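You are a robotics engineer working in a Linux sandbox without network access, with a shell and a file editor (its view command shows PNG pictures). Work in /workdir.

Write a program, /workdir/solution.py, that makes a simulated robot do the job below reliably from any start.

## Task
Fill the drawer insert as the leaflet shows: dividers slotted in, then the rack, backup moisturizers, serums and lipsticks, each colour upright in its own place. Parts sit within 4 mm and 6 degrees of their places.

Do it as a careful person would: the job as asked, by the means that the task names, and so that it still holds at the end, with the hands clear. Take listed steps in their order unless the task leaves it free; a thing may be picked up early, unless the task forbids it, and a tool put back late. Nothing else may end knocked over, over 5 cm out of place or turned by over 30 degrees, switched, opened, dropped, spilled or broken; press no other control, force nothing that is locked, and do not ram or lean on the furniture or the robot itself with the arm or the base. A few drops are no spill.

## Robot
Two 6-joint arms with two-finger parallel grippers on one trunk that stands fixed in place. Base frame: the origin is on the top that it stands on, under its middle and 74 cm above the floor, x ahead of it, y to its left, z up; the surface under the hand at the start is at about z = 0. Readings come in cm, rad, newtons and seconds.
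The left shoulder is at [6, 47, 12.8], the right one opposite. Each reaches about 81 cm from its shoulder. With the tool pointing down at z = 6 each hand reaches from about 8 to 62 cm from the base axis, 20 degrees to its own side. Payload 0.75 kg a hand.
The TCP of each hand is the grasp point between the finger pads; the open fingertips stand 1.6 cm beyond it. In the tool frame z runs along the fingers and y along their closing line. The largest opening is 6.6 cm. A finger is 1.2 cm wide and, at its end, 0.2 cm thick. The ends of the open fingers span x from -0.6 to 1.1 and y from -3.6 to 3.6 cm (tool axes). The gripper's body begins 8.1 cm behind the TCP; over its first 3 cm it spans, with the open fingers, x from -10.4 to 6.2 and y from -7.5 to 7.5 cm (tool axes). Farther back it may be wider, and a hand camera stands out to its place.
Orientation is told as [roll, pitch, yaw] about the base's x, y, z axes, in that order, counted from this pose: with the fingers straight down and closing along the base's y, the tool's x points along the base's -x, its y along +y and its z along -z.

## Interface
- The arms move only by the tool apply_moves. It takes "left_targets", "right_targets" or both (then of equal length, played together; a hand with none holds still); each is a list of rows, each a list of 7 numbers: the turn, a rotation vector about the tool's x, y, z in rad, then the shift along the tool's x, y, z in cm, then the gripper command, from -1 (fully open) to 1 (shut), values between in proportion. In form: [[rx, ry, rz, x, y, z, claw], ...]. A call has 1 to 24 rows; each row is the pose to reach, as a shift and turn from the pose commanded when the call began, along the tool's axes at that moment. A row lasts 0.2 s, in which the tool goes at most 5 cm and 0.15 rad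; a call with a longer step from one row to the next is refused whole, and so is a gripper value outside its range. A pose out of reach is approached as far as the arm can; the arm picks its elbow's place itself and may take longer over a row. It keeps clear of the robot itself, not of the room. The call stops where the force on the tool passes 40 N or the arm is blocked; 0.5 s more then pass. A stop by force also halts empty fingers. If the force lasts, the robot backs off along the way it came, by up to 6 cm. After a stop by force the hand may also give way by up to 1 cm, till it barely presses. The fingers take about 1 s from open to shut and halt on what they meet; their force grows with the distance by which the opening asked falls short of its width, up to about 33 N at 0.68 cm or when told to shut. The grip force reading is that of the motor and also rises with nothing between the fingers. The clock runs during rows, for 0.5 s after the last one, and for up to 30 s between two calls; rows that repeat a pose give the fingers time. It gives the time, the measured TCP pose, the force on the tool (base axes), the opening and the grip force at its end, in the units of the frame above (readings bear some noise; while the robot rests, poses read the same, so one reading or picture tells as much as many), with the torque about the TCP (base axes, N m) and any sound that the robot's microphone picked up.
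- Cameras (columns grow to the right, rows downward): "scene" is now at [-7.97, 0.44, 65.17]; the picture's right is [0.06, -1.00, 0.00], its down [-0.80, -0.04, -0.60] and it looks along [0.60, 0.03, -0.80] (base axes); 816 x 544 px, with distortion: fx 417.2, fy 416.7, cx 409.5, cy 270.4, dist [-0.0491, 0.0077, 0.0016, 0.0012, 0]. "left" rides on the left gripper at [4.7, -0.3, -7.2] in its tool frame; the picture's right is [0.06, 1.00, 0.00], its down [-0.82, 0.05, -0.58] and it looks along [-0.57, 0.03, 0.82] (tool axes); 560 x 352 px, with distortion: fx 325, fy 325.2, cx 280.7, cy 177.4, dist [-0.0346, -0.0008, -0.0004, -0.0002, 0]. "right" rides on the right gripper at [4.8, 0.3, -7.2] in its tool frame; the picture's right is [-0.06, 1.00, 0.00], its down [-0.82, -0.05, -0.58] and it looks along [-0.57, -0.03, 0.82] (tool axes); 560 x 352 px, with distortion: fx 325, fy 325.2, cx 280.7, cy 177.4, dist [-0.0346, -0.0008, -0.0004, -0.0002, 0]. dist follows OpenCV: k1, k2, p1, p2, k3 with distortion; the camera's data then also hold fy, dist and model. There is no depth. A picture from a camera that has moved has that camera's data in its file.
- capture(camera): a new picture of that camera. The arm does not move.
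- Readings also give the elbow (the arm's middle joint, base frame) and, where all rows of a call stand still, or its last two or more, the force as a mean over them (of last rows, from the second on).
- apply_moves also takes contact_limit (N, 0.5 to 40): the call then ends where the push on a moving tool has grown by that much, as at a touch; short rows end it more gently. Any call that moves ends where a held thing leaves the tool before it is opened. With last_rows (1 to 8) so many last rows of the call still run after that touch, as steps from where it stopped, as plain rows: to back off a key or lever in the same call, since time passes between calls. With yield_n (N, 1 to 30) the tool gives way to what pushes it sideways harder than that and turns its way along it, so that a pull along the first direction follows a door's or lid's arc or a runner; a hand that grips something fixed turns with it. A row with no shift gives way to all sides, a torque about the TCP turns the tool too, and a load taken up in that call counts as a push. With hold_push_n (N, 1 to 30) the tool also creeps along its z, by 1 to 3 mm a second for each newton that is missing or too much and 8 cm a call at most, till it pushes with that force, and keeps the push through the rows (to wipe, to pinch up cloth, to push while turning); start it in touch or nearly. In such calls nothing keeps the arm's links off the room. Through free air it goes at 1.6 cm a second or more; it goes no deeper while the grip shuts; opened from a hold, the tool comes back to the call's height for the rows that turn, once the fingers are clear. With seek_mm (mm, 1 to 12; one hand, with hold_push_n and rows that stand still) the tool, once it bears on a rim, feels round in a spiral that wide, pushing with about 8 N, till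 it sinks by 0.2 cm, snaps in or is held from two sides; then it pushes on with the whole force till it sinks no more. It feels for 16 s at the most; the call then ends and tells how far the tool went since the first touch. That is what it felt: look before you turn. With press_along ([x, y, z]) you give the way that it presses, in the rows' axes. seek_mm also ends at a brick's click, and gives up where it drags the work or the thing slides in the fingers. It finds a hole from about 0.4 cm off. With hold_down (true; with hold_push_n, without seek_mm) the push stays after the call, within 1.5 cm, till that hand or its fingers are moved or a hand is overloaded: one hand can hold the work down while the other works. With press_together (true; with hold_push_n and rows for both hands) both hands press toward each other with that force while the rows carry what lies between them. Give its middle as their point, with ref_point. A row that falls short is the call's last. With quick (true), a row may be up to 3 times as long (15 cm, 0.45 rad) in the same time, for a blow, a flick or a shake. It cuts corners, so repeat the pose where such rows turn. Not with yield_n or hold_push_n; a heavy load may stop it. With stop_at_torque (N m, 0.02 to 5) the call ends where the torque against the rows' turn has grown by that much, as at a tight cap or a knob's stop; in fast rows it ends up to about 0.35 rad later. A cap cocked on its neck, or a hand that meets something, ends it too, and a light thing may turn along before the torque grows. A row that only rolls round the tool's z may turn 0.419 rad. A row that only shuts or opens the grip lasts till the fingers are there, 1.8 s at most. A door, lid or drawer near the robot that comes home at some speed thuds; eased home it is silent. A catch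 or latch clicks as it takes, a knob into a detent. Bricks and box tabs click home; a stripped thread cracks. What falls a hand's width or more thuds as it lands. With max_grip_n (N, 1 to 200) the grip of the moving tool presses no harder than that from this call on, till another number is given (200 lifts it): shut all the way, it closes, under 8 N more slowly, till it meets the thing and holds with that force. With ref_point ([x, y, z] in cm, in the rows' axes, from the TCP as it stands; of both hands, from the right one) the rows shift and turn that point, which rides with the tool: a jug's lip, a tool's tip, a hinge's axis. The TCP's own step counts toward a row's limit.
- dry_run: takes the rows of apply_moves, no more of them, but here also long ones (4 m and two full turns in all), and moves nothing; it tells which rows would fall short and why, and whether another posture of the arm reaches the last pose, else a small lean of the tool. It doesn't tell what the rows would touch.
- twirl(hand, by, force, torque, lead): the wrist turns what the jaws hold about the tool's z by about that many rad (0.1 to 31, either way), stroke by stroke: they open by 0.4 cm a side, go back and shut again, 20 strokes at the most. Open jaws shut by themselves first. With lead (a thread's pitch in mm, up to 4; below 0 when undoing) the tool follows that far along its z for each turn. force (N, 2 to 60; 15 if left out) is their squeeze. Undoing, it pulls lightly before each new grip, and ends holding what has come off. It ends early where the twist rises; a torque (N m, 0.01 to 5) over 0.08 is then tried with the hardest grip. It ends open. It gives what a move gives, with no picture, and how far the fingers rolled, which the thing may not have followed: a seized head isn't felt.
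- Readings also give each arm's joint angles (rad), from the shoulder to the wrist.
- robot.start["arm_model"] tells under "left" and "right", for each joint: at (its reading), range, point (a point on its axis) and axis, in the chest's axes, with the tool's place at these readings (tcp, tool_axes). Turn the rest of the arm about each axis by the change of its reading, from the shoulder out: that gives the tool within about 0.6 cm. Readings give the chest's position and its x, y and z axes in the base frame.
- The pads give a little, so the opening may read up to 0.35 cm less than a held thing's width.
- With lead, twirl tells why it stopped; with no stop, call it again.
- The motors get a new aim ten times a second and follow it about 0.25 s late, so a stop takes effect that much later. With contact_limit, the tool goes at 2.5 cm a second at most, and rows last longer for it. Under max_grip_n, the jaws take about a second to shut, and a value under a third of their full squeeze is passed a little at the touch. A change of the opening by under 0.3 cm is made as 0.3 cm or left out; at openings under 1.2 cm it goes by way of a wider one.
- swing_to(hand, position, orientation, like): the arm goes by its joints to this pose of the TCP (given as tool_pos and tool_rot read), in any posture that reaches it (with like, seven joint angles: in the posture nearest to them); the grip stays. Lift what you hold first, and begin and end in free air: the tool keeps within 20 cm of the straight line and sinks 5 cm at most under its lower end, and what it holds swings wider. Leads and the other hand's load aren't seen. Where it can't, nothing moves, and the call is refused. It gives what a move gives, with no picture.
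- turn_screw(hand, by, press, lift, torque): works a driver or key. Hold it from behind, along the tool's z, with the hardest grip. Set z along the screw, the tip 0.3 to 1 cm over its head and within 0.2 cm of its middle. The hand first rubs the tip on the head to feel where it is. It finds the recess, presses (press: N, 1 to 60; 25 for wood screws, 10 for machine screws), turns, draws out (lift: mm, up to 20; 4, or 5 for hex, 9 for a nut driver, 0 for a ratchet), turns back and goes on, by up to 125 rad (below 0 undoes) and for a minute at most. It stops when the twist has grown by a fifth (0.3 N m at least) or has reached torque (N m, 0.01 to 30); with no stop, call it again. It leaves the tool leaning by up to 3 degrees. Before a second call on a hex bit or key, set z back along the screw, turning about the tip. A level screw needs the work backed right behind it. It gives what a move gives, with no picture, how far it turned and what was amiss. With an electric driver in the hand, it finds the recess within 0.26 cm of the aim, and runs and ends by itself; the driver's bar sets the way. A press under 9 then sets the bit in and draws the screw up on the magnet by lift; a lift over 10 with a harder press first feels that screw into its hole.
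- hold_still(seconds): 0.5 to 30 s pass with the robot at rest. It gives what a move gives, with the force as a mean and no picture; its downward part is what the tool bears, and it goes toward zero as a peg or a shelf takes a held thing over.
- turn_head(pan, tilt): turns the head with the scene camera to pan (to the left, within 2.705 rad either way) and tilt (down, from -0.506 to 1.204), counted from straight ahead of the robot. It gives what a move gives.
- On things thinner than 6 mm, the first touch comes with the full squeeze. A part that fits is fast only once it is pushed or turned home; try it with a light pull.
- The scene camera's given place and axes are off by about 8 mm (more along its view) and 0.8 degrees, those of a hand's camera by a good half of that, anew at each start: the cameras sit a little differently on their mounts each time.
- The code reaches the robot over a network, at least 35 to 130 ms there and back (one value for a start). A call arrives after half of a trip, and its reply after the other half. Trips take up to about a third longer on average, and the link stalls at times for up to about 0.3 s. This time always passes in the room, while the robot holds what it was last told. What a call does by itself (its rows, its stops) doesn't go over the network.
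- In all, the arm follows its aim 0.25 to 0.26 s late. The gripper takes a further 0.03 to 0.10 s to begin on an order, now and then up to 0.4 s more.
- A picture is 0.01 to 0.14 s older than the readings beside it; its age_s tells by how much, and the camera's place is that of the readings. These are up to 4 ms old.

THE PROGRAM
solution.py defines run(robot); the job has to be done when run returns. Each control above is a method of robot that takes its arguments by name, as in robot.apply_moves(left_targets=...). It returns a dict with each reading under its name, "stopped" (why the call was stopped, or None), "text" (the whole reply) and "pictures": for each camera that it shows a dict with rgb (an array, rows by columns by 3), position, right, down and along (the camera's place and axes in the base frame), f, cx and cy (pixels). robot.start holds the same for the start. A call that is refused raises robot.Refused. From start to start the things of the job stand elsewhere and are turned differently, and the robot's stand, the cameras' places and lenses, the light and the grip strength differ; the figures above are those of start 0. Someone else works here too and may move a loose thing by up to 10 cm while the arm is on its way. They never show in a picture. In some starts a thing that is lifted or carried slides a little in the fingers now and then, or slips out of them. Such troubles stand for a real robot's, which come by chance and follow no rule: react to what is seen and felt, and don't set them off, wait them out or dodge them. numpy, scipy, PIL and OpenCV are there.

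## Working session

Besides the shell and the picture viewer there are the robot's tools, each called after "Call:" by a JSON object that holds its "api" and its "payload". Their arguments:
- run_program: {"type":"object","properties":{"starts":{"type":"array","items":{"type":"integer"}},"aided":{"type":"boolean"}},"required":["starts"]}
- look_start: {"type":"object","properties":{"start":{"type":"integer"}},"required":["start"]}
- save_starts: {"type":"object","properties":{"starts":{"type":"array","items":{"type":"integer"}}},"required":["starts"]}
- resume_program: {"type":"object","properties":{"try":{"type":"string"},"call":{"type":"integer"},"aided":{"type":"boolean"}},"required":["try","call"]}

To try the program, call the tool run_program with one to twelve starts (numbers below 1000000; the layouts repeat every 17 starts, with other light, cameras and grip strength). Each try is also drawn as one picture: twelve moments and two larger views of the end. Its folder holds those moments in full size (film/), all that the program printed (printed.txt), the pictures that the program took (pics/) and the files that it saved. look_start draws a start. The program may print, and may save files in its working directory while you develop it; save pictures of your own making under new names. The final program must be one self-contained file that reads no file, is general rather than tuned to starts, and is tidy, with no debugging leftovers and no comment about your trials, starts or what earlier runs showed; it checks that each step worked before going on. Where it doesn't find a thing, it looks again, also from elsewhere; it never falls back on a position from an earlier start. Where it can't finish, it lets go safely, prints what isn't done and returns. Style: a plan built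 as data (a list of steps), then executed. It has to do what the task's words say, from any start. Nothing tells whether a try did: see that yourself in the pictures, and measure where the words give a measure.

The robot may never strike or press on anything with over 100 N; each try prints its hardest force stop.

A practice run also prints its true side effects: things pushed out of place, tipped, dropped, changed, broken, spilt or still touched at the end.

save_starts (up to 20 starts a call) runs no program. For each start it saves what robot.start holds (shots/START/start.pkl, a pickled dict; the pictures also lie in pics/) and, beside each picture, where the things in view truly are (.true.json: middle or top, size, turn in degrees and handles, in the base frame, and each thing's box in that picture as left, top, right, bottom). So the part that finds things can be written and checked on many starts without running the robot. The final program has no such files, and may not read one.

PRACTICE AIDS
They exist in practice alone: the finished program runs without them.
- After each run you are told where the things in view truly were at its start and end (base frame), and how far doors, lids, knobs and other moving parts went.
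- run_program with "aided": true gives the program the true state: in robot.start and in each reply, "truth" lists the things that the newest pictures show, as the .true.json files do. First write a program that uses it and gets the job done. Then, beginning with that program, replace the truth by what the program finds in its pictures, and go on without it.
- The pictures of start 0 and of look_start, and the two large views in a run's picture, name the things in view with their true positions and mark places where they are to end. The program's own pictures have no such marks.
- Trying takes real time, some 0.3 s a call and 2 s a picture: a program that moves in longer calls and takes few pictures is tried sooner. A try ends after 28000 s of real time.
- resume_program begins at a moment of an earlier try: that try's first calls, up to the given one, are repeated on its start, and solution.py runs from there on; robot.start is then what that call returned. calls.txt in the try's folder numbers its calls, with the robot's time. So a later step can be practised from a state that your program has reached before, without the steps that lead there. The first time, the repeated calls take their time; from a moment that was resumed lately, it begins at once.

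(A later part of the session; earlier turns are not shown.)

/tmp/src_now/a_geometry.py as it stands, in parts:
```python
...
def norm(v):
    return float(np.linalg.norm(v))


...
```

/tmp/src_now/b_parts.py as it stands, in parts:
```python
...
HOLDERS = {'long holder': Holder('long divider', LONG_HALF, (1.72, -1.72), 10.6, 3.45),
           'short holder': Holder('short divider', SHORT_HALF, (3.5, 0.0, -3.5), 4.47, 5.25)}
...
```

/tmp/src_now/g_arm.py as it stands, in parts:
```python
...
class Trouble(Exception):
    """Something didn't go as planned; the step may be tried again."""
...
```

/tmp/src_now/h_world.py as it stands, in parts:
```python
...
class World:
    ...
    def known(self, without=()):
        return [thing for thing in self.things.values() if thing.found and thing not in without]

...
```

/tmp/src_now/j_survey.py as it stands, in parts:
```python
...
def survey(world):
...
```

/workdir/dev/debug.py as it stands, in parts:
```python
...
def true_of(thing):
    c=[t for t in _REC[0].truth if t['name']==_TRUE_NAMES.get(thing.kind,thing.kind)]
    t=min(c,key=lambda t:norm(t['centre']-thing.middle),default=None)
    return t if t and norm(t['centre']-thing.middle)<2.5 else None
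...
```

```bash
cd /workdir; ls dev/x_*; for f in dev/x_all.py dev/x_one.py dev/x_two.py; do echo "## $f"; cat $f; done; cat dev/build.py; cat src/m_plan.py; head -c 600 runs/028_start141/printed.txt; cat runs/028_start141/pics/011_left.json
```

```text
dev/x_all.py
dev/x_collect.py
dev/x_d1.py
dev/x_drop.py
dev/x_long.py
dev/x_noise.py
dev/x_one.py
dev/x_probe.py
dev/x_probe2.py
dev/x_survey.py
dev/x_two.py
## dev/x_all.py
_survey=survey
def survey(world):
    if _RESUME: revive(world,_RESUME[0])
    else: _survey(world);print('missing',[t.name for t in world.things.values() if not t.found])
_carry_out=carry_out
def carry_out(world,plan):
    for step in plan: is_done(world,step)
    _carry_out(world,plan)
## dev/x_one.py
def carry_out(world, plan):
    step=next(s for s in plan if not is_done(world,s))
    try: advance(world,step)
    except Trouble as t: print(t)
def leave(world): pass
## dev/x_two.py
def carry_out(world, plan):
    step=next(s for s in plan if not is_done(world,s))
    do_step(world,step)
def leave(world): pass
"""build.py [final | experiment.py]"""
import glob,sys,ast
s=''.join(open(f).read().rstrip('\n')+'\n\n\n' for f in sorted(glob.glob('/workdir/src/*.py'))).rstrip('\n')+'\n'
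if sys.argv[1:]==['final']: s=''.join(l for l in s.splitlines(True) if not l.rstrip().endswith('#DBG'))
else: s+=''.join('\n'+open(f).read() for f in sys.argv[1:])+'\n'+open('/workdir/dev/debug.py').read()
ast.parse(s);open('/workdir/solution.py','w').write(s);print(len(s.splitlines()),'lines')
# ----------------------------------------------------------------------------
# Getting out of trouble
# ----------------------------------------------------------------------------

DROPS = (0.05, 0.6, 1.2)


class Stuck(Trouble):
    """No move can be found for a step."""


def back_off(world, arm):
    """Takes a hand straight up from the work, and notes if it has lost what it held."""
    if arm.load is not None and not grips(arm):
        arm.load.attach(None)
        arm.load.doubted, arm.load = True, None
    if moving_points(arm, arm.q)[:, 2].min() < TALLEST - 3.0:
        arm.follow([raised(arm, arm.q, LIFT * share) for share in eased(6)])
    if arm.load is None and arm.claw > -1.0:
        arm.set_gap(FULL_GAP)


def set_down(world, arm):
    """Puts what a hand holds into the stop that suits its grasp best. It is let go higher if it sits deep in the fingers."""
    thing = arm.load
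    for group in chain(stops(world, thing, FEW_SPOTS), last_resorts(world, thing)):
        for drop in DROPS:
            arm.grip = arm.grip._replace(drop=drop)
            planner = Planner(world, thing)
            move = cheapest(planner.move(None, place) for place in group if not 0 < place.entry < drop)
            if move.arm:
                return Placing(world, arm, move.place).run()
    raise Trouble(f'there is no place to set the {thing.name} down')


def lower_and_open(world, arm):
    """Takes what a hand holds down to whatever is below it, and lets go."""
    obstacles, path = Obstacles(world), [arm.q]
    while len(path) < 100:
        points = moving_points(arm, path[-1])
        if obstacles.clearance(points) < 0.6 or np.min(points[:, 2] - world.ground(points[:, :2])) < 0.6:
            break
        path.append(raised(arm, path[-1], -0.5))
    arm.follow(path)
    arm.set_gap(arm.grip.opening)
    back_off(world, arm)


def recover(world):
    """Gets both hands clear and empty, and looks again for all that is in doubt."""
    for arm in world.arms.values():
        back_off(world, arm)
    if world.in_doubt():
        world.review(look_over(world))
        search(world, world.in_doubt())
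    for arm in world.arms.values():
        if arm.load is not None:
            set_down(world, arm)


def make_room(world, thing, place):
    """Takes away the neighbour that is most in the way of grasping a thing."""
    others = [t for t in world.resting([thing]) if norm(t.middle - thing.middle) < 16.0 and not t.placed and not KINDS[t.kind].turns]
    move = Planner(world, thing, others).first_move(place)
    if move.arm:
        hand = cKDTree(apply(move.start @ move.grasp, hand_skin(move.grip.opening)))
        for other in sorted(others, key=lambda t: hand.query(apply(t.T, t.shape.skin(0.6)))[0].min()):
            planner = Planner(world, other)
            for group in stops(world, other, FEW_SPOTS, thing.middle):
                away = cheapest(planner.move(other.T, stop) for stop in group)
                if away.arm:
                    return transfer(world, other, away)
    outside = np.any(np.abs(apply(inverse(world.insert.T), thing.middle)[:2]) > OUTER)
    if outside and Planner(world, thing, [world.insert]).first_move(place).arm:
        return shove_insert(world, thing)
    thing.doubted = True
    raise Stuck(f'neither hand can get at the {thing.name}')


# ----------------------------------------------------------------------------
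# The job
# ----------------------------------------------------------------------------

# A step puts one of the parts whose names begin with part into a place. Later steps can't do without a needed one.
Step = namedtuple('Step', 'part place needed')
MOVES_PER_STEP, PASSES = 12, 3
ALLOWED_SHIFT, ALLOWED_TURN = 0.4, np.radians(6)


def make_plan(world):
    plan = [Step('long divider', in_insert(world, x, 0.0, ACROSS), True) for x in LONG_ROWS]
    plan += [Step('short divider', in_insert(world, SHORT_ROW, y), True) for y in SHORT_GROOVES]
    plan += [Step('rack', in_insert(world, RACK_ROW, 0.0, ACROSS), True)]
    for colours, kind, row in ((JARS, 'jar', JAR_ROW), (SERUMS, 'serum', SERUM_ROW)):
        plan += [Step(f'{colour} {kind}', in_insert(world, row, y), False) for colour, y in zip(colours, CELLS)][::-1]
    return plan + [Step(f'{colour} lipstick', in_rack(world, 2 - k), False) for k, colour in enumerate(LIPSTICKS)]


def sits(thing, place, share=0.7):
    """Whether a thing is in a place, within this share of what the job allows.

    A close fit holds a part better sideways than the cameras can tell, once it is all the way down."""
    seat, sideways = place.at(0.0), 0.4 if FITTINGS[thing.kind].wriggle else 1.0
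    shift = norm((thing.middle - apply(seat, thing.shape.middle)) * [sideways, sideways, 1.0])
    if KINDS[thing.kind].turns:
        turn = min(norm(offset(T, seat)[3:]) for T in like_poses(thing, thing.T))
    else:
        turn = angle_between(thing.T[:3, 2], seat[:3, 2])
    return shift < share * ALLOWED_SHIFT and turn < share * ALLOWED_TURN


def parts_for(world, step):
    return [thing for thing in world.things.values() if thing.name.startswith(step.part) and not thing.placed]


def is_done(world, step):
    """A part that is seen to sit in the step's place counts as placed, and from then on rides with its base."""
    for thing in parts_for(world, step):
        if thing in world.resting() and not thing.doubted and sits(thing, step.place):
            thing.placed = step.place
            thing.attach(step.place.base)
            thing.put(min(like_poses(thing, thing.T), key=lambda T: norm(offset(T, step.place.at(0.0)))))
            if thing is world.rack:
                thing.level()
    return any(thing.placed is step.place for thing in world.things.values())


def advance(world, step):
    """Makes the next move for a step."""
    parts = parts_for(world, step)
    if not any(thing.found for thing in parts):
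        search(world, parts)
    moves = [(Planner(world, thing).first_move(step.place), thing) for thing in parts if thing.found]
    if not moves:
        raise Stuck(f'no {step.part} is to be seen')
    move, thing = min(moves, key=lambda pair: pair[0].cost)
    if move.arm:
        transfer(world, thing, move)
    else:
        make_room(world, thing, step.place)


def do_step(world, step):
    """Tells whether the step got done."""
    stuck = 0
    for _ in range(MOVES_PER_STEP):
        if stuck > 1 or is_done(world, step):
            break
        checkpoint(world, step.part)  #DBG
        try:
            recover(world)
            if not is_done(world, step):
                advance(world, step)
        except Trouble as trouble:
            print(f'{step.part}: {trouble}')
            stuck += isinstance(trouble, Stuck)
            note('TROUBLE', trouble)  #DBG
    return is_done(world, step)


def inspect(world):
    """Looks at the rack and the goods once more, and takes those that no longer sit in their places off the list."""
    views = [view for arm in free_arms(world) for view in look_from(world, arm, world.insert.middle, INSPECTION_VIEW)]
    placed = [thing for thing in world.things.values() if thing.placed]
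    world.insert.loosen(4 * STIRRED)
    world.fit(views, [world.insert, *placed])
    for thing in placed:
        if not thing.kind.endswith('divider') and len(world.support(views, thing)) >= PLAIN_SIGHT:
            guesses = [(thing.T, 0.1 * STIRRED), (thing.T, spread((0.3, 0.3, 0.1), min(0.05, 0.3 / thing.shape.radius)))]
            support = world.weigh(views, thing, [world.insert], guesses)
            report(world, 'inspect %.2f' % support, thing, thing.placed.base, thing.placed.seat)  #DBG
            if support < 0.7 * LEAST_SUPPORT or not sits(thing, thing.placed, 1.0):
                thing.placed, thing.doubted = None, True


def leave(world):
    """Gets both hands empty and clear of the work, as far as that can be done."""
    for arm, action in product(world.arms.values(), (back_off, set_down, back_off, lower_and_open, rest)):
        if arm.load is not None or action in (back_off, rest):
            try:
                action(world, arm)
            except Trouble as trouble:
                print(trouble)


def carry_out(world, plan):
    for _ in range(PASSES):
        world.barred = []
        if all(do_step(world, step) or not step.needed for step in plan):
            inspect(world)
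            if all(is_done(world, step) for step in plan):
                return
        leave(world)


def run(robot):
    world = World(robot)
    plan = make_plan(world)
    try:
        survey(world)
        carry_out(world, plan)
    except Trouble as trouble:
        print(trouble)
    checkpoint(world, 'end')  #DBG
    leave(world)
    left = [step.part for step in plan if not is_done(world, step)]
    print('Not done: ' + ', '.join(left) if left else 'The insert is filled.')
long divider: no long divider is to be seen
long divider: no long divider is to be seen
long divider: no long divider is to be seen
long divider: no long divider is to be seen
long divider: no long divider is to be seen
long divider: no long divider is to be seen
Not done: long divider, long divider, short divider, short divider, short divider, rack, green jar, pink jar, blue jar, white jar, teal serum, yellow serum, black serum, brown serum, red lipstick, pink lipstick, orange lipstick, purple lipstick, black lipstick
{"position": [28.04, 22.13, 28.72], "right": [0.6814, 0.7319, 0.0033], "down": [0.6034, -0.5643, 0.5635], "along": [0.4143, -0.3819, -0.8261], "f": 325.0, "cx": 280.7, "cy": 177.4, "fy": 325.2, "dist": [-0.0346, -0.0008, -0.0004, -0.0002, 0], "model": "radial", "age_s": 0.096}
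```

```bash
cd /workdir; cat dev/x_survey.py; cat > dev/x_sv.py <<'E'
def run(robot):
    world=World(robot)
    _search=search
    def stop(world,things):
        raise Trouble('left over: '+', '.join(t.name+(' doubted' if t.found else '') for t in things))
    globals()['search']=stop
    try: survey(world)
    except Trouble as t: print(t)
    i=true_of(world.insert);out=[]
    for t in world.known():
        tr=true_of(t)
        if tr and i:
            d=t.middle-world.insert.middle-np.array(tr['centre'])+i['centre']
            if norm(d)>0.6: out.append(f'{t.name} {d.round(1)}')
        elif t.kind not in HOLDERS and t.kind not in('mat','lipstick'): out.append(t.name+' ?')
    print('off',out)
E
export OMP_NUM_THREADS=1; python3 dev/build.py dev/x_sv.py
```

```text
def run(robot):
    world=World(robot);t=_time.process_time()
    print('missing',[t.name for t in survey(world)],round(_time.process_time()-t))
2899 lines
```

Call:
{"api": "run_program", "payload": {"starts": [141,200,201,202,203,204,205,206,207,208,209,210], "aided": true}}

```text
start 141: the program ran to its end; ended at 78 s after 57 calls; force stops 0; side effects: none; picture: runs/029_start141/film.png
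truly, at the start (base frame, cm): drawer insert middle [39.7, 5.4, 2.8], turned -90.0 degrees; long divider middle [25.2, 5.4, 2.3], turned -90.0 degrees; long divider middle [21.8, 5.4, 2.3], turned -90.0 degrees; short divider middle [43.6, -14.1, 2.3], turned 0.0 degrees; short divider middle [43.6, -17.6, 2.3], turned 0.0 degrees; short divider middle [43.6, -21.1, 2.3], turned 0.0 degrees; backup moisturizer middle [28.7, 48.5, 3.3], turned 164.0 degrees; backup moisturizer middle [40.5, 37.5, 3.3], turned 23.0 degrees; backup moisturizer middle [20.5, 43.8, 3.3], turned 163.0 degrees; backup moisturizer middle [47.1, 27.4, 3.3], turned -63.0 degrees; face serum middle [28.9, 39.2, 5.4], turned -69.0 degrees; face serum middle [29.5, 25.4, 5.4], turned -83.0 degrees; face serum middle [39.0, 45.4, 5.4], turned 99.0 degrees; face serum middle [20.4, 29.7, 5.4], turned -85.0 degrees; lipstick rack middle [36.9, -34.4, 3.0], turned 0.0 degrees; lipstick middle [24.9, -26.5, 4.6], turned -141.0 degrees
truly, at the end (base frame, cm): drawer insert middle [39.7, 5.4, 2.8], turned -90.0 degrees; long divider middle [25.2, 5.4, 2.3], turned -90.0 degrees; long divider middle [21.8, 5.4, 2.3], turned -90.0 degrees; short divider middle [43.6, -14.1, 2.3], turned 0.0 degrees; short divider middle [43.6, -17.6, 2.3], turned 0.0 degrees; short divider middle [43.6, -21.1, 2.3], turned 0.0 degrees; backup moisturizer middle [28.7, 48.5, 3.3], turned 164.0 degrees; backup moisturizer middle [40.5, 37.5, 3.3], turned 23.0 degrees; backup moisturizer middle [20.5, 43.8, 3.3], turned 163.0 degrees; backup moisturizer middle [47.1, 27.4, 3.3], turned -63.0 degrees; face serum middle [28.9, 39.2, 5.4], turned -69.0 degrees; face serum middle [29.5, 25.4, 5.4], turned -83.0 degrees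; face serum middle [39.0, 45.4, 5.4], turned 99.0 degrees; face serum middle [20.4, 29.7, 5.4], turned -85.0 degrees; lipstick rack middle [36.9, -34.4, 3.0], turned 0.0 degrees; lipstick middle [24.9, -26.5, 4.6], turned -141.0 degrees
left over: mat, rack, white jar, pink jar, green jar, long holder, short holder, long divider 1, long divider 2, short divider 1, short divider 2, short divider 3, brown serum, black serum, teal serum, pink lipstick, purple lipstick, black lipstick
off ['blue jar [ 0.2 -0.1 -0.6]', 'yellow serum [ 0.1  0.  -0.7]', 'red lipstick [ 0.1 -0.  -0.7]']

start 200: the program ran to its end; ended at 79 s after 57 calls; force stops 0; side effects: none; picture: runs/029_start200/film.png
truly, at the start (base frame, cm): drawer insert middle [39.7, 5.4, 2.8], turned -90.0 degrees; long divider middle [25.2, 5.4, 2.3], turned -90.0 degrees; long divider middle [21.8, 5.4, 2.3], turned -90.0 degrees; short divider middle [43.6, -14.1, 2.3], turned 0.0 degrees; short divider middle [43.6, -17.6, 2.3], turned 0.0 degrees; short divider middle [43.6, -21.1, 2.3], turned 0.0 degrees; backup moisturizer middle [24.2, 49.0, 3.3], turned -118.0 degrees; backup moisturizer middle [44.5, 48.1, 3.3], turned 133.0 degrees; backup moisturizer middle [45.7, 39.7, 3.3], turned 59.0 degrees; backup moisturizer middle [45.5, 30.2, 3.3], turned 124.0 degrees; face serum middle [28.7, 33.1, 5.4], turned -1.0 degrees; face serum middle [27.0, 27.1, 5.4], turned 52.0 degrees; face serum middle [38.0, 40.7, 5.4], turned -35.0 degrees; face serum middle [19.8, 28.5, 5.4], turned -144.0 degrees; lipstick rack middle [36.9, -34.4, 3.0], turned 0.0 degrees; lipstick middle [15.0, -19.5, 0.9], turned 90.0 degrees
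truly, at the end (base frame, cm): drawer insert middle [39.7, 5.4, 2.8], turned -90.0 degrees; long divider middle [25.2, 5.4, 2.3], turned -90.0 degrees; long divider middle [21.8, 5.4, 2.3], turned -90.0 degrees; short divider middle [43.6, -14.1, 2.3], turned 0.0 degrees; short divider middle [43.6, -17.6, 2.3], turned 0.0 degrees; short divider middle [43.6, -21.1, 2.3], turned 0.0 degrees; backup moisturizer middle [24.2, 49.0, 3.3], turned -118.0 degrees; backup moisturizer middle [44.5, 48.1, 3.3], turned 133.0 degrees; backup moisturizer middle [45.7, 39.7, 3.3], turned 59.0 degrees; backup moisturizer middle [45.5, 30.2, 3.3], turned 124.0 degrees; face serum middle [28.7, 33.1, 5.4], turned -1.0 degrees; face serum middle [27.0, 27.1, 5.4], turned 52.0 degrees; face serum middle [38.0, 40.7, 5.4], turned -35.0 degrees; face serum middle [19.8, 28.5, 5.4], turned -144.0 degrees; lipstick rack middle [36.9, -34.4, 3.0], turned 0.0 degrees; lipstick middle [15.0, -19.5, 0.9], turned 90.0 degrees
left over: 
off []

start 201: the program ran to its end; ended at 79 s after 57 calls; force stops 0; side effects: none; picture: runs/029_start201/film.png
truly, at the start (base frame, cm): drawer insert middle [39.7, 5.4, 2.8], turned -90.0 degrees; long divider middle [25.2, 5.4, 2.3], turned -90.0 degrees; long divider middle [21.8, 5.4, 2.3], turned -90.0 degrees; short divider middle [43.6, -14.1, 2.3], turned 0.0 degrees; short divider middle [43.6, -17.6, 2.3], turned 0.0 degrees; short divider middle [43.6, -21.1, 2.3], turned 0.0 degrees; backup moisturizer middle [37.9, 27.6, 3.3], turned -117.0 degrees; backup moisturizer middle [44.8, 45.5, 3.3], turned -39.0 degrees; backup moisturizer middle [23.7, 49.3, 3.3], turned 76.0 degrees; backup moisturizer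 middle [47.1, 27.4, 3.3], turned -63.0 degrees; face serum middle [20.0, 36.7, 5.4], turned -132.0 degrees; face serum middle [29.5, 25.4, 5.4], turned -83.0 degrees; face serum middle [32.5, 38.7, 5.4], turned 153.0 degrees; face serum middle [12.2, 23.2, 1.8], turned 93.0 degrees; lipstick rack middle [39.3, -41.4, 2.9], turned 92.0 degrees; lipstick middle [9.6, 8.5, 3.7], turned -51.0 degrees
truly, at the end (base frame, cm): drawer insert middle [39.7, 5.4, 2.8], turned -90.0 degrees; long divider middle [25.2, 5.4, 2.3], turned -90.0 degrees; long divider middle [21.8, 5.4, 2.3], turned -90.0 degrees; short divider middle [43.6, -14.1, 2.3], turned 0.0 degrees; short divider middle [43.6, -17.6, 2.3], turned 0.0 degrees; short divider middle [43.6, -21.1, 2.3], turned 0.0 degrees; backup moisturizer middle [37.9, 27.6, 3.3], turned -117.0 degrees; backup moisturizer middle [44.8, 45.5, 3.3], turned -39.0 degrees; backup moisturizer middle [23.7, 49.3, 3.3], turned 76.0 degrees; backup moisturizer middle [47.1, 27.4, 3.3], turned -63.0 degrees; face serum middle [20.0, 36.7, 5.4], turned -132.0 degrees; face serum middle [29.5, 25.4, 5.4], turned -83.0 degrees; face serum middle [32.5, 38.7, 5.4], turned 153.0 degrees; face serum middle [12.2, 23.2, 1.8], turned 93.0 degrees; lipstick rack middle [39.3, -41.4, 2.9], turned 92.0 degrees; lipstick middle [9.6, 8.5, 3.7], turned -51.0 degrees
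left over: 
off ['brown serum [-0.3 -0.3  0.6]']

start 202: the program ran to its end; ended at 71 s after 54 calls; force stops 0; side effects: none; picture: runs/029_start202/film.png
truly, at the start (base frame, cm): drawer insert middle [38.0, 3.1, 2.8], turned -91.0 degrees; long divider middle [25.2, 0.4, 2.3], turned -90.0 degrees; long divider middle [21.8, 0.4, 2.3], turned -90.0 degrees; short divider middle [43.6, -19.1, 2.3], turned 0.0 degrees; short divider middle [43.6, -22.6, 2.3], turned 0.0 degrees; short divider middle [43.6, -26.1, 2.3], turned 0.0 degrees; backup moisturizer middle [37.9, 22.6, 3.3], turned -117.0 degrees; backup moisturizer middle [45.8, 28.2, 3.3], turned 130.0 degrees; backup moisturizer middle [37.7, 31.8, 3.3], turned -81.0 degrees; backup moisturizer middle [29.3, 43.2, 3.3], turned -119.0 degrees; face serum middle [10.8, 14.1, 4.5], turned -72.0 degrees; face serum middle [29.5, 20.4, 5.4], turned -83.0 degrees; face serum middle [44.0, 39.9, 5.4], turned -27.0 degrees; face serum middle [12.4, 33.9, 1.8], turned 84.0 degrees; lipstick rack middle [21.4, -33.0, 3.0], turned -176.0 degrees; lipstick middle [14.8, -11.4, 0.9], turned 99.0 degrees
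truly, at the end (base frame, cm): drawer insert middle [38.0, 3.1, 2.8], turned -91.0 degrees; long divider middle [25.2, 0.4, 2.3], turned -90.0 degrees; long divider middle [21.8, 0.4, 2.3], turned -90.0 degrees; short divider middle [43.6, -19.1, 2.3], turned 0.0 degrees; short divider middle [43.6, -22.6, 2.3], turned 0.0 degrees; short divider middle [43.6, -26.1, 2.3], turned 0.0 degrees; backup moisturizer middle [37.9, 22.6, 3.3], turned -117.0 degrees; backup moisturizer middle [45.8, 28.2, 3.3], turned 130.0 degrees; backup moisturizer middle [37.7, 31.8, 3.3], turned -81.0 degrees; backup moisturizer middle [29.3, 43.2, 3.3], turned -119.0 degrees; face serum middle [10.8, 14.1, 4.5], turned -72.0 degrees; face serum middle [29.5, 20.4, 5.4], turned -83.0 degrees; face serum middle [44.0, 39.9, 5.4], turned -27.0 degrees; face serum middle [12.4, 33.9, 1.8], turned 84.0 degrees; lipstick rack middle [21.4, -33.0, 3.0], turned -176.0 degrees; lipstick middle [14.8, -11.4, 0.9], turned 99.0 degrees
left over: 
off []

start 203: the program ran to its end; ended at 79 s after 57 calls; force stops 0; side effects: none; picture: runs/029_start203/film.png
truly, at the start (base frame, cm): drawer insert middle [39.7, 5.4, 2.8], turned -90.0 degrees; long divider middle [25.2, 5.4, 2.3], turned -90.0 degrees; long divider middle [21.8, 5.4, 2.3], turned -90.0 degrees; short divider middle [43.6, -14.1, 2.3], turned 0.0 degrees; short divider middle [43.6, -17.6, 2.3], turned 0.0 degrees; short divider middle [43.6, -21.1, 2.3], turned 0.0 degrees; backup moisturizer middle [36.0, 34.1, 3.3], turned 73.0 degrees; backup moisturizer middle [40.4, 46.5, 3.3], turned -173.0 degrees; backup moisturizer middle [46.5, 30.0, 3.3], turned 87.0 degrees; backup moisturizer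 middle [45.4, 37.1, 3.3], turned 83.0 degrees; face serum middle [19.9, 42.4, 5.4], turned 103.0 degrees; face serum middle [25.9, 26.0, 5.4], turned 0.0 degrees; face serum middle [21.0, 55.3, 1.8], turned 180.0 degrees; face serum middle [13.4, 29.0, 1.8], turned -92.0 degrees; lipstick rack middle [32.5, -38.1, 3.0], turned 3.0 degrees; lipstick middle [13.5, 0.2, 3.7], turned 119.0 degrees
truly, at the end (base frame, cm): drawer insert middle [39.7, 5.4, 2.8], turned -90.0 degrees; long divider middle [25.2, 5.4, 2.3], turned -90.0 degrees; long divider middle [21.8, 5.4, 2.3], turned -90.0 degrees; short divider middle [43.6, -14.1, 2.3], turned 0.0 degrees; short divider middle [43.6, -17.6, 2.3], turned 0.0 degrees; short divider middle [43.6, -21.1, 2.3], turned 0.0 degrees; backup moisturizer middle [36.0, 34.1, 3.3], turned 73.0 degrees; backup moisturizer middle [40.4, 46.5, 3.3], turned -173.0 degrees; backup moisturizer middle [46.5, 30.0, 3.3], turned 87.0 degrees; backup moisturizer middle [45.4, 37.1, 3.3], turned 83.0 degrees; face serum middle [19.9, 42.4, 5.4], turned 103.0 degrees; face serum middle [25.9, 26.0, 5.4], turned 0.0 degrees; face serum middle [21.0, 55.3, 1.8], turned 180.0 degrees; face serum middle [13.4, 29.0, 1.8], turned -92.0 degrees; lipstick rack middle [32.5, -38.1, 3.0], turned 3.0 degrees; lipstick middle [13.5, 0.2, 3.7], turned 119.0 degrees
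left over: 
off []

start 204: the program ran to its end; ended at 77 s after 57 calls; force stops 0; side effects: none; picture: runs/029_start204/film.png
truly, at the start (base frame, cm): drawer insert middle [39.7, 5.4, 2.8], turned -90.0 degrees; long divider middle [25.2, 5.4, 2.3], turned -90.0 degrees; long divider middle [21.8, 5.4, 2.3], turned -90.0 degrees; short divider middle [43.6, -14.1, 2.3], turned 0.0 degrees; short divider middle [43.6, -17.6, 2.3], turned 0.0 degrees; short divider middle [43.6, -21.1, 2.3], turned 0.0 degrees; backup moisturizer middle [35.3, 29.7, 3.3], turned -59.0 degrees; backup moisturizer middle [35.9, 39.2, 3.3], turned -147.0 degrees; backup moisturizer middle [42.0, 47.9, 3.3], turned -84.0 degrees; backup moisturizer middle [24.0, 45.5, 3.3], turned 75.0 degrees; face serum middle [11.9, 31.0, 1.8], turned 88.0 degrees; face serum middle [29.5, 25.4, 5.4], turned -83.0 degrees; face serum middle [34.6, 48.8, 5.4], turned -82.0 degrees; face serum middle [21.3, 38.8, 5.4], turned -89.0 degrees; lipstick rack middle [34.4, -38.0, 3.0], turned 30.0 degrees; lipstick middle [12.9, -0.7, 3.7], turned 45.0 degrees
truly, at the end (base frame, cm): drawer insert middle [39.7, 5.4, 2.8], turned -90.0 degrees; long divider middle [25.2, 5.4, 2.3], turned -90.0 degrees; long divider middle [21.8, 5.4, 2.3], turned -90.0 degrees; short divider middle [43.6, -14.1, 2.3], turned 0.0 degrees; short divider middle [43.6, -17.6, 2.3], turned 0.0 degrees; short divider middle [43.6, -21.1, 2.3], turned 0.0 degrees; backup moisturizer middle [35.3, 29.7, 3.3], turned -59.0 degrees; backup moisturizer middle [35.9, 39.2, 3.3], turned -147.0 degrees; backup moisturizer middle [42.0, 47.9, 3.3], turned -84.0 degrees; backup moisturizer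 middle [24.0, 45.5, 3.3], turned 75.0 degrees; face serum middle [11.9, 31.0, 1.8], turned 88.0 degrees; face serum middle [29.5, 25.4, 5.4], turned -83.0 degrees; face serum middle [34.6, 48.8, 5.4], turned -82.0 degrees; face serum middle [21.3, 38.8, 5.4], turned -89.0 degrees; lipstick rack middle [34.4, -38.0, 3.0], turned 30.0 degrees; lipstick middle [12.9, -0.7, 3.7], turned 45.0 degrees
left over: brown serum
off ['white jar ?']

start 205: the program ran to its end; ended at 77 s after 57 calls; force stops 0; side effects: none; picture: runs/029_start205/film.png
truly, at the start (base frame, cm): drawer insert middle [39.7, 5.4, 2.8], turned -90.0 degrees; long divider middle [25.2, 5.4, 2.3], turned -90.0 degrees; long divider middle [21.8, 5.4, 2.3], turned -90.0 degrees; short divider middle [43.6, -14.1, 2.3], turned 0.0 degrees; short divider middle [43.6, -17.6, 2.3], turned 0.0 degrees; short divider middle [43.6, -21.1, 2.3], turned 0.0 degrees; backup moisturizer middle [37.9, 27.6, 3.3], turned -117.0 degrees; backup moisturizer middle [36.6, 46.6, 3.3], turned 123.0 degrees; backup moisturizer middle [37.7, 36.8, 3.3], turned -81.0 degrees; backup moisturizer middle [47.1, 27.4, 3.3], turned -63.0 degrees; face serum middle [24.1, 34.6, 5.4], turned -1.0 degrees; face serum middle [29.5, 25.4, 5.4], turned -83.0 degrees; face serum middle [46.4, 47.0, 5.4], turned -145.0 degrees; face serum middle [11.0, 23.6, 4.5], turned 17.0 degrees; lipstick rack middle [36.9, -34.4, 3.0], turned 0.0 degrees; lipstick middle [15.2, 9.5, 3.7], turned 80.0 degrees
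truly, at the end (base frame, cm): drawer insert middle [39.7, 5.4, 2.8], turned -90.0 degrees; long divider middle [25.2, 5.4, 2.3], turned -90.0 degrees; long divider middle [21.8, 5.4, 2.3], turned -90.0 degrees; short divider middle [43.6, -14.1, 2.3], turned 0.0 degrees; short divider middle [43.6, -17.6, 2.3], turned 0.0 degrees; short divider middle [43.6, -21.1, 2.3], turned 0.0 degrees; backup moisturizer middle [37.9, 27.6, 3.3], turned -117.0 degrees; backup moisturizer middle [36.6, 46.6, 3.3], turned 123.0 degrees; backup moisturizer middle [37.7, 36.8, 3.3], turned -81.0 degrees; backup moisturizer middle [47.1, 27.4, 3.3], turned -63.0 degrees; face serum middle [24.1, 34.6, 5.4], turned -1.0 degrees; face serum middle [29.5, 25.4, 5.4], turned -83.0 degrees; face serum middle [46.4, 47.0, 5.4], turned -145.0 degrees; face serum middle [11.0, 23.6, 4.5], turned 17.0 degrees; lipstick rack middle [36.9, -34.4, 3.0], turned 0.0 degrees; lipstick middle [15.2, 9.5, 3.7], turned 80.0 degrees
left over: 
off []

start 206: the program ran to its end; ended at 78 s after 57 calls; force stops 0; side effects: none; picture: runs/029_start206/film.png
truly, at the start (base frame, cm): drawer insert middle [39.0, 5.3, 2.8], turned -90.0 degrees; long divider middle [24.5, 5.2, 2.3], turned -90.0 degrees; long divider middle [21.1, 5.2, 2.3], turned -90.0 degrees; short divider middle [43.0, -14.2, 2.3], turned 0.0 degrees; short divider middle [43.0, -17.7, 2.3], turned 0.0 degrees; short divider middle [43.0, -21.2, 2.3], turned 0.0 degrees; backup moisturizer middle [22.7, 48.5, 3.3], turned 41.0 degrees; backup moisturizer middle [44.4, 48.2, 3.3], turned 39.0 degrees; backup moisturizer middle [40.7, 37.6, 3.3], turned 136.0 degrees; backup moisturizer middle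 [46.3, 27.3, 3.3], turned -63.0 degrees; face serum middle [29.5, 40.4, 5.4], turned -72.0 degrees; face serum middle [36.2, 26.0, 5.4], turned 116.0 degrees; face serum middle [35.0, 48.3, 5.4], turned -111.0 degrees; face serum middle [19.5, 39.4, 5.4], turned 33.0 degrees; lipstick rack middle [36.4, -34.6, 3.0], turned 0.0 degrees; lipstick middle [24.4, -26.3, 4.6], turned -51.0 degrees
truly, at the end (base frame, cm): drawer insert middle [39.0, 5.3, 2.8], turned -90.0 degrees; long divider middle [24.5, 5.2, 2.3], turned -90.0 degrees; long divider middle [21.1, 5.2, 2.3], turned -90.0 degrees; short divider middle [43.0, -14.2, 2.3], turned 0.0 degrees; short divider middle [43.0, -17.7, 2.3], turned 0.0 degrees; short divider middle [43.0, -21.2, 2.3], turned 0.0 degrees; backup moisturizer middle [22.7, 48.5, 3.3], turned 41.0 degrees; backup moisturizer middle [44.4, 48.2, 3.3], turned 39.0 degrees; backup moisturizer middle [40.7, 37.6, 3.3], turned 136.0 degrees; backup moisturizer middle [46.3, 27.3, 3.3], turned -63.0 degrees; face serum middle [29.5, 40.4, 5.4], turned -72.0 degrees; face serum middle [36.2, 26.0, 5.4], turned 116.0 degrees; face serum middle [35.0, 48.3, 5.4], turned -111.0 degrees; face serum middle [19.5, 39.4, 5.4], turned 33.0 degrees; lipstick rack middle [36.4, -34.6, 3.0], turned 0.0 degrees; lipstick middle [24.4, -26.3, 4.6], turned -51.0 degrees
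left over: 
off []

start 207: the program ran to its end; ended at 77 s after 57 calls; force stops 0; side effects: none; picture: runs/029_start207/film.png
truly, at the start (base frame, cm): drawer insert middle [39.7, 5.4, 2.8], turned -90.0 degrees; long divider middle [25.2, 5.4, 2.3], turned -90.0 degrees; long divider middle [21.8, 5.4, 2.3], turned -90.0 degrees; short divider middle [43.6, -14.1, 2.3], turned 0.0 degrees; short divider middle [43.6, -17.6, 2.3], turned 0.0 degrees; short divider middle [43.6, -21.1, 2.3], turned 0.0 degrees; backup moisturizer middle [23.6, 47.8, 3.3], turned 9.0 degrees; backup moisturizer middle [37.7, 30.5, 3.3], turned 9.0 degrees; backup moisturizer middle [42.1, 47.6, 3.3], turned -87.0 degrees; backup moisturizer middle [41.1, 38.0, 3.3], turned -92.0 degrees; face serum middle [13.5, 26.3, 1.8], turned -91.0 degrees; face serum middle [44.3, 25.8, 5.4], turned 168.0 degrees; face serum middle [31.6, 44.8, 5.4], turned -118.0 degrees; face serum middle [15.7, 18.8, 4.5], turned 167.0 degrees; lipstick rack middle [28.6, -36.0, 3.0], turned -6.0 degrees; lipstick middle [25.5, -21.5, 4.6], turned -10.0 degrees
truly, at the end (base frame, cm): drawer insert middle [39.7, 5.4, 2.8], turned -90.0 degrees; long divider middle [25.2, 5.4, 2.3], turned -90.0 degrees; long divider middle [21.8, 5.4, 2.3], turned -90.0 degrees; short divider middle [43.6, -14.1, 2.3], turned 0.0 degrees; short divider middle [43.6, -17.6, 2.3], turned 0.0 degrees; short divider middle [43.6, -21.1, 2.3], turned 0.0 degrees; backup moisturizer middle [23.6, 47.8, 3.3], turned 9.0 degrees; backup moisturizer middle [37.7, 30.5, 3.3], turned 9.0 degrees; backup moisturizer middle [42.1, 47.6, 3.3], turned -87.0 degrees; backup moisturizer middle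 [41.1, 38.0, 3.3], turned -92.0 degrees; face serum middle [13.5, 26.3, 1.8], turned -91.0 degrees; face serum middle [44.3, 25.8, 5.4], turned 168.0 degrees; face serum middle [31.6, 44.8, 5.4], turned -118.0 degrees; face serum middle [15.7, 18.8, 4.5], turned 167.0 degrees; lipstick rack middle [28.6, -36.0, 3.0], turned -6.0 degrees; lipstick middle [25.5, -21.5, 4.6], turned -10.0 degrees
left over: 
off []

start 208: the program ran to its end; ended at 75 s after 54 calls; force stops 0; side effects: none; picture: runs/029_start208/film.png
truly, at the start (base frame, cm): drawer insert middle [39.7, 0.4, 2.8], turned -90.0 degrees; long divider middle [25.2, 0.4, 2.3], turned -90.0 degrees; long divider middle [21.8, 0.4, 2.3], turned -90.0 degrees; short divider middle [43.6, -19.1, 2.3], turned 0.0 degrees; short divider middle [43.6, -22.6, 2.3], turned 0.0 degrees; short divider middle [43.6, -26.1, 2.3], turned 0.0 degrees; backup moisturizer middle [37.9, 22.6, 3.3], turned -117.0 degrees; backup moisturizer middle [28.6, 43.3, 3.3], turned -29.0 degrees; backup moisturizer middle [42.2, 43.6, 3.3], turned -145.0 degrees; backup moisturizer middle [47.1, 22.4, 3.3], turned -63.0 degrees; face serum middle [24.2, 36.2, 5.4], turned -77.0 degrees; face serum middle [29.3, 20.3, 5.4], turned 96.0 degrees; face serum middle [36.4, 31.9, 5.4], turned -48.0 degrees; face serum middle [23.2, 22.2, 5.4], turned 101.0 degrees; lipstick rack middle [36.9, -39.4, 3.0], turned 0.0 degrees; lipstick middle [16.8, -14.5, 3.7], turned -81.0 degrees
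truly, at the end (base frame, cm): drawer insert middle [39.7, 0.4, 2.8], turned -90.0 degrees; long divider middle [25.2, 0.4, 2.3], turned -90.0 degrees; long divider middle [21.8, 0.4, 2.3], turned -90.0 degrees; short divider middle [43.6, -19.1, 2.3], turned 0.0 degrees; short divider middle [43.6, -22.6, 2.3], turned 0.0 degrees; short divider middle [43.6, -26.1, 2.3], turned 0.0 degrees; backup moisturizer middle [37.9, 22.6, 3.3], turned -117.0 degrees; backup moisturizer middle [28.6, 43.3, 3.3], turned -29.0 degrees; backup moisturizer middle [42.2, 43.6, 3.3], turned -145.0 degrees; backup moisturizer middle [47.1, 22.4, 3.3], turned -63.0 degrees; face serum middle [24.2, 36.2, 5.4], turned -77.0 degrees; face serum middle [29.3, 20.3, 5.4], turned 96.0 degrees; face serum middle [36.4, 31.9, 5.4], turned -48.0 degrees; face serum middle [23.2, 22.2, 5.4], turned 101.0 degrees; lipstick rack middle [36.9, -39.4, 3.0], turned 0.0 degrees; lipstick middle [16.8, -14.5, 3.7], turned -81.0 degrees
left over: black lipstick
off []

start 209: the program ran to its end; ended at 80 s after 57 calls; force stops 0; side effects: none; picture: runs/029_start209/film.png
truly, at the start (base frame, cm): drawer insert middle [39.7, 5.4, 2.8], turned -90.0 degrees; long divider middle [25.2, 5.4, 2.3], turned -90.0 degrees; long divider middle [21.8, 5.4, 2.3], turned -90.0 degrees; short divider middle [43.6, -14.1, 2.3], turned 0.0 degrees; short divider middle [43.6, -17.6, 2.3], turned 0.0 degrees; short divider middle [43.6, -21.1, 2.3], turned 0.0 degrees; backup moisturizer middle [28.7, 48.5, 3.3], turned 164.0 degrees; backup moisturizer middle [40.5, 37.5, 3.3], turned 23.0 degrees; backup moisturizer middle [20.5, 43.8, 3.3], turned 164.0 degrees; backup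 moisturizer middle [47.1, 27.4, 3.3], turned -63.0 degrees; face serum middle [28.9, 39.2, 5.4], turned -69.0 degrees; face serum middle [29.5, 25.4, 5.4], turned -83.0 degrees; face serum middle [39.0, 45.4, 5.4], turned 99.0 degrees; face serum middle [20.4, 29.7, 5.4], turned -85.0 degrees; lipstick rack middle [36.9, -34.4, 3.0], turned 0.0 degrees; lipstick middle [24.9, -26.5, 4.6], turned -141.0 degrees
truly, at the end (base frame, cm): drawer insert middle [39.7, 5.4, 2.8], turned -90.0 degrees; long divider middle [25.2, 5.4, 2.3], turned -90.0 degrees; long divider middle [21.8, 5.4, 2.3], turned -90.0 degrees; short divider middle [43.6, -14.1, 2.3], turned 0.0 degrees; short divider middle [43.6, -17.6, 2.3], turned 0.0 degrees; short divider middle [43.6, -21.1, 2.3], turned 0.0 degrees; backup moisturizer middle [28.7, 48.5, 3.3], turned 164.0 degrees; backup moisturizer middle [40.5, 37.5, 3.3], turned 23.0 degrees; backup moisturizer middle [20.5, 43.8, 3.3], turned 164.0 degrees; backup moisturizer middle [47.1, 27.4, 3.3], turned -63.0 degrees; face serum middle [28.9, 39.2, 5.4], turned -69.0 degrees; face serum middle [29.5, 25.4, 5.4], turned -83.0 degrees; face serum middle [39.0, 45.4, 5.4], turned 99.0 degrees; face serum middle [20.4, 29.7, 5.4], turned -85.0 degrees; lipstick rack middle [36.9, -34.4, 3.0], turned 0.0 degrees; lipstick middle [24.9, -26.5, 4.6], turned -141.0 degrees
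left over: 
off []

start 210: the program ran to its end; ended at 81 s after 57 calls; force stops 0; side effects: none; picture: runs/029_start210/film.png
truly, at the start (base frame, cm): drawer insert middle [39.7, 5.4, 2.8], turned -90.0 degrees; long divider middle [25.2, 5.4, 2.3], turned -90.0 degrees; long divider middle [21.8, 5.4, 2.3], turned -90.0 degrees; short divider middle [43.6, -14.1, 2.3], turned 0.0 degrees; short divider middle [43.6, -17.6, 2.3], turned 0.0 degrees; short divider middle [43.6, -21.1, 2.3], turned 0.0 degrees; backup moisturizer middle [37.9, 27.6, 3.3], turned -117.0 degrees; backup moisturizer middle [45.1, 43.7, 3.3], turned -16.0 degrees; backup moisturizer middle [33.1, 39.6, 3.3], turned 112.0 degrees; backup moisturizer middle [45.1, 32.0, 3.3], turned 110.0 degrees; face serum middle [12.3, 27.1, 1.8], turned 87.0 degrees; face serum middle [29.5, 25.4, 5.4], turned -83.0 degrees; face serum middle [38.4, 48.4, 5.4], turned -79.0 degrees; face serum middle [25.0, 37.2, 5.4], turned 148.0 degrees; lipstick rack middle [36.9, -34.4, 3.0], turned 0.0 degrees; lipstick middle [19.7, -11.7, 4.6], turned 93.0 degrees
truly, at the end (base frame, cm): drawer insert middle [39.7, 5.4, 2.8], turned -90.0 degrees; long divider middle [25.2, 5.4, 2.3], turned -90.0 degrees; long divider middle [21.8, 5.4, 2.3], turned -90.0 degrees; short divider middle [43.6, -14.1, 2.3], turned 0.0 degrees; short divider middle [43.6, -17.6, 2.3], turned 0.0 degrees; short divider middle [43.6, -21.1, 2.3], turned 0.0 degrees; backup moisturizer middle [37.9, 27.6, 3.3], turned -117.0 degrees; backup moisturizer middle [45.1, 43.7, 3.3], turned -16.0 degrees; backup moisturizer middle [33.1, 39.6, 3.3], turned 112.0 degrees; backup moisturizer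 middle [45.1, 32.0, 3.3], turned 110.0 degrees; face serum middle [12.3, 27.1, 1.8], turned 87.0 degrees; face serum middle [29.5, 25.4, 5.4], turned -83.0 degrees; face serum middle [38.4, 48.4, 5.4], turned -79.0 degrees; face serum middle [25.0, 37.2, 5.4], turned 148.0 degrees; lipstick rack middle [36.9, -34.4, 3.0], turned 0.0 degrees; lipstick middle [19.7, -11.7, 4.6], turned 93.0 degrees
left over: 
off []
```

```bash
cd /workdir; grep -v "PIC\|move\|ATTEMPT" runs/029_start141/notes.txt | cut -c1-220 | head -50; echo; for s in 200 201 202 203 204 205 206 207 208 209 210; do grep "SEARCH mat" runs/029_start$s/notes.txt | tr '\n' ' '; echo; done
```

```text
[3] ROUTE left 11.0 False
[4] ROUTE right 11.0 False
[6] SEARCH mat [48.009  2.997] 0.162
[6] SEARCH insert True [41.37   4.992  2.416] tilt 1 sup 0.63 [255.]
[6] ROUTE left 11.0 False
[7] DRY left every row is in reach
[15] SEARCH CALIBRATE left 0.547 [-0.001  0.004  0.002  0.058  0.001  0.055]
[15] ROUTE left 11.0 False
[16] DRY left every row is in reach
[18] SEARCH CALIBRATE left 0.744 [-0.003  0.003  0.002  0.049  0.011  0.044]
[18] ROUTE left 11.0 False
[19] DRY left every row is in reach
[21] SEARCH CALIBRATE left 0.683 [-0.004  0.     0.002  0.049  0.019  0.041]
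[21] ROUTE left 11.0 False
[22] DRY left every row is in reach
[24] ROUTE left 11.0 False
[25] DRY left every row is in reach
[27] ROUTE left 11.0 False
[28] DRY left every row is in reach
[30] ROUTE left 11.0 False
[31] ROUTE right 11.0 False
[32] DRY right every row is in reach
[40] SEARCH CALIBRATE right 0.605 [ 0.007  0.001 -0.001 -0.022 -0.001 -0.058]
[40] ROUTE right 11.0 False
[41] DRY right every row is in reach
[43] SEARCH CALIBRATE right 0.69 [ 0.005  0.    -0.001 -0.02   0.002 -0.062]
[43] ROUTE right 11.0 False
[44] DRY right every row is in reach
[46] SEARCH CALIBRATE right 0.629 [ 0.005 -0.001 -0.001 -0.025  0.003 -0.067]
[46] ROUTE right 11.0 False
[47] DRY right every row is in reach
[49] ROUTE right 11.0 False
[50] DRY right every row is in reach
[52] ROUTE right 11.0 False
[53] DRY right every row is in reach
[55] ROUTE right 11.0 False
[56] SEARCH WAY insert [2769.8 1818.8] 0.0
[56] SEARCH BEARINGS [0.543 0.743 0.683 0.623 0.691 0.629] 0.659
[56] SEARCH LEVEL [0.171 0.004 0.001] [0.224 0.004 0.006]
[57] SEARCH mat [49.553  5.218] 0.134
[57] SEARCH mat [34.768 20.879] 0.07
[57] SEARCH rack False [0.    0.    2.075] tilt 0 sup 0.00 [  0.  -1.  -6. -28.]
[57] SEARCH white jar False [0.    0.    2.475] tilt 0 sup 0.00 [ 0.  0.  0.  0. -4. -5. -6.]
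[57] SEARCH blue jar True [40.685 37.473  2.497] tilt 0 sup 0.71 [87. 27. 18. 18.]
[57] SEARCH pink jar False [0.    0.    2.475] tilt 0 sup 0.53 [10.  2.  0. -0. -1. -2.]
[57] SEARCH green jar False [0.    0.    2.475] tilt 0 sup 0.00 [ 0.  0. -6.]
[57] SEARCH long holder False [0.  0.  1.4] tilt 0 sup 0.10 [-2. -8.]
[57] SEARCH short holder False [0.  0.  1.4] tilt 0 sup 0.15 [-2. -8.]
[57] SEARCH long divider 1 False [0.  0.  1.4] tilt 0 sup 0.00 [ 0.  0. -6.]
[57] SEARCH long divider 2 False [0.  0.  1.4] tilt 0 sup 0.00 [ 0.  0.  0. -6.]

[6] SEARCH mat [34.535  4.721] 0.652 [57] SEARCH mat [35.1   5.26] 0.747 
[6] SEARCH mat [35.008  6.5  ] 0.632 [57] SEARCH mat [35.154  5.283] 0.611 
[6] SEARCH mat [35.56   0.965] 0.656 [54] SEARCH mat [35.79   0.596] 0.677 
[6] SEARCH mat [34.579  5.876] 0.591 [57] SEARCH mat [35.12   5.639] 0.669 
[6] SEARCH mat [33.826  4.442] 0.675 [57] SEARCH mat [35.459  5.193] 0.749 
[6] SEARCH mat [35.543  4.796] 0.68 [57] SEARCH mat [35.407  5.212] 0.749 
[6] SEARCH mat [35.08   4.608] 0.581 [57] SEARCH mat [35.184  5.386] 0.646 
[6] SEARCH mat [35.138  6.121] 0.594 [57] SEARCH mat [35.36   4.755] 0.755 
[6] SEARCH mat [35.812  0.92 ] 0.722 [54] SEARCH mat [35.35   0.651] 0.557 
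[6] SEARCH mat [35.156  5.761] 0.61 [57] SEARCH mat [35.385  5.483] 0.666 
[6] SEARCH mat [34.754  5.82 ] 0.719 [57] SEARCH mat [35.358  4.971] 0.815 
```

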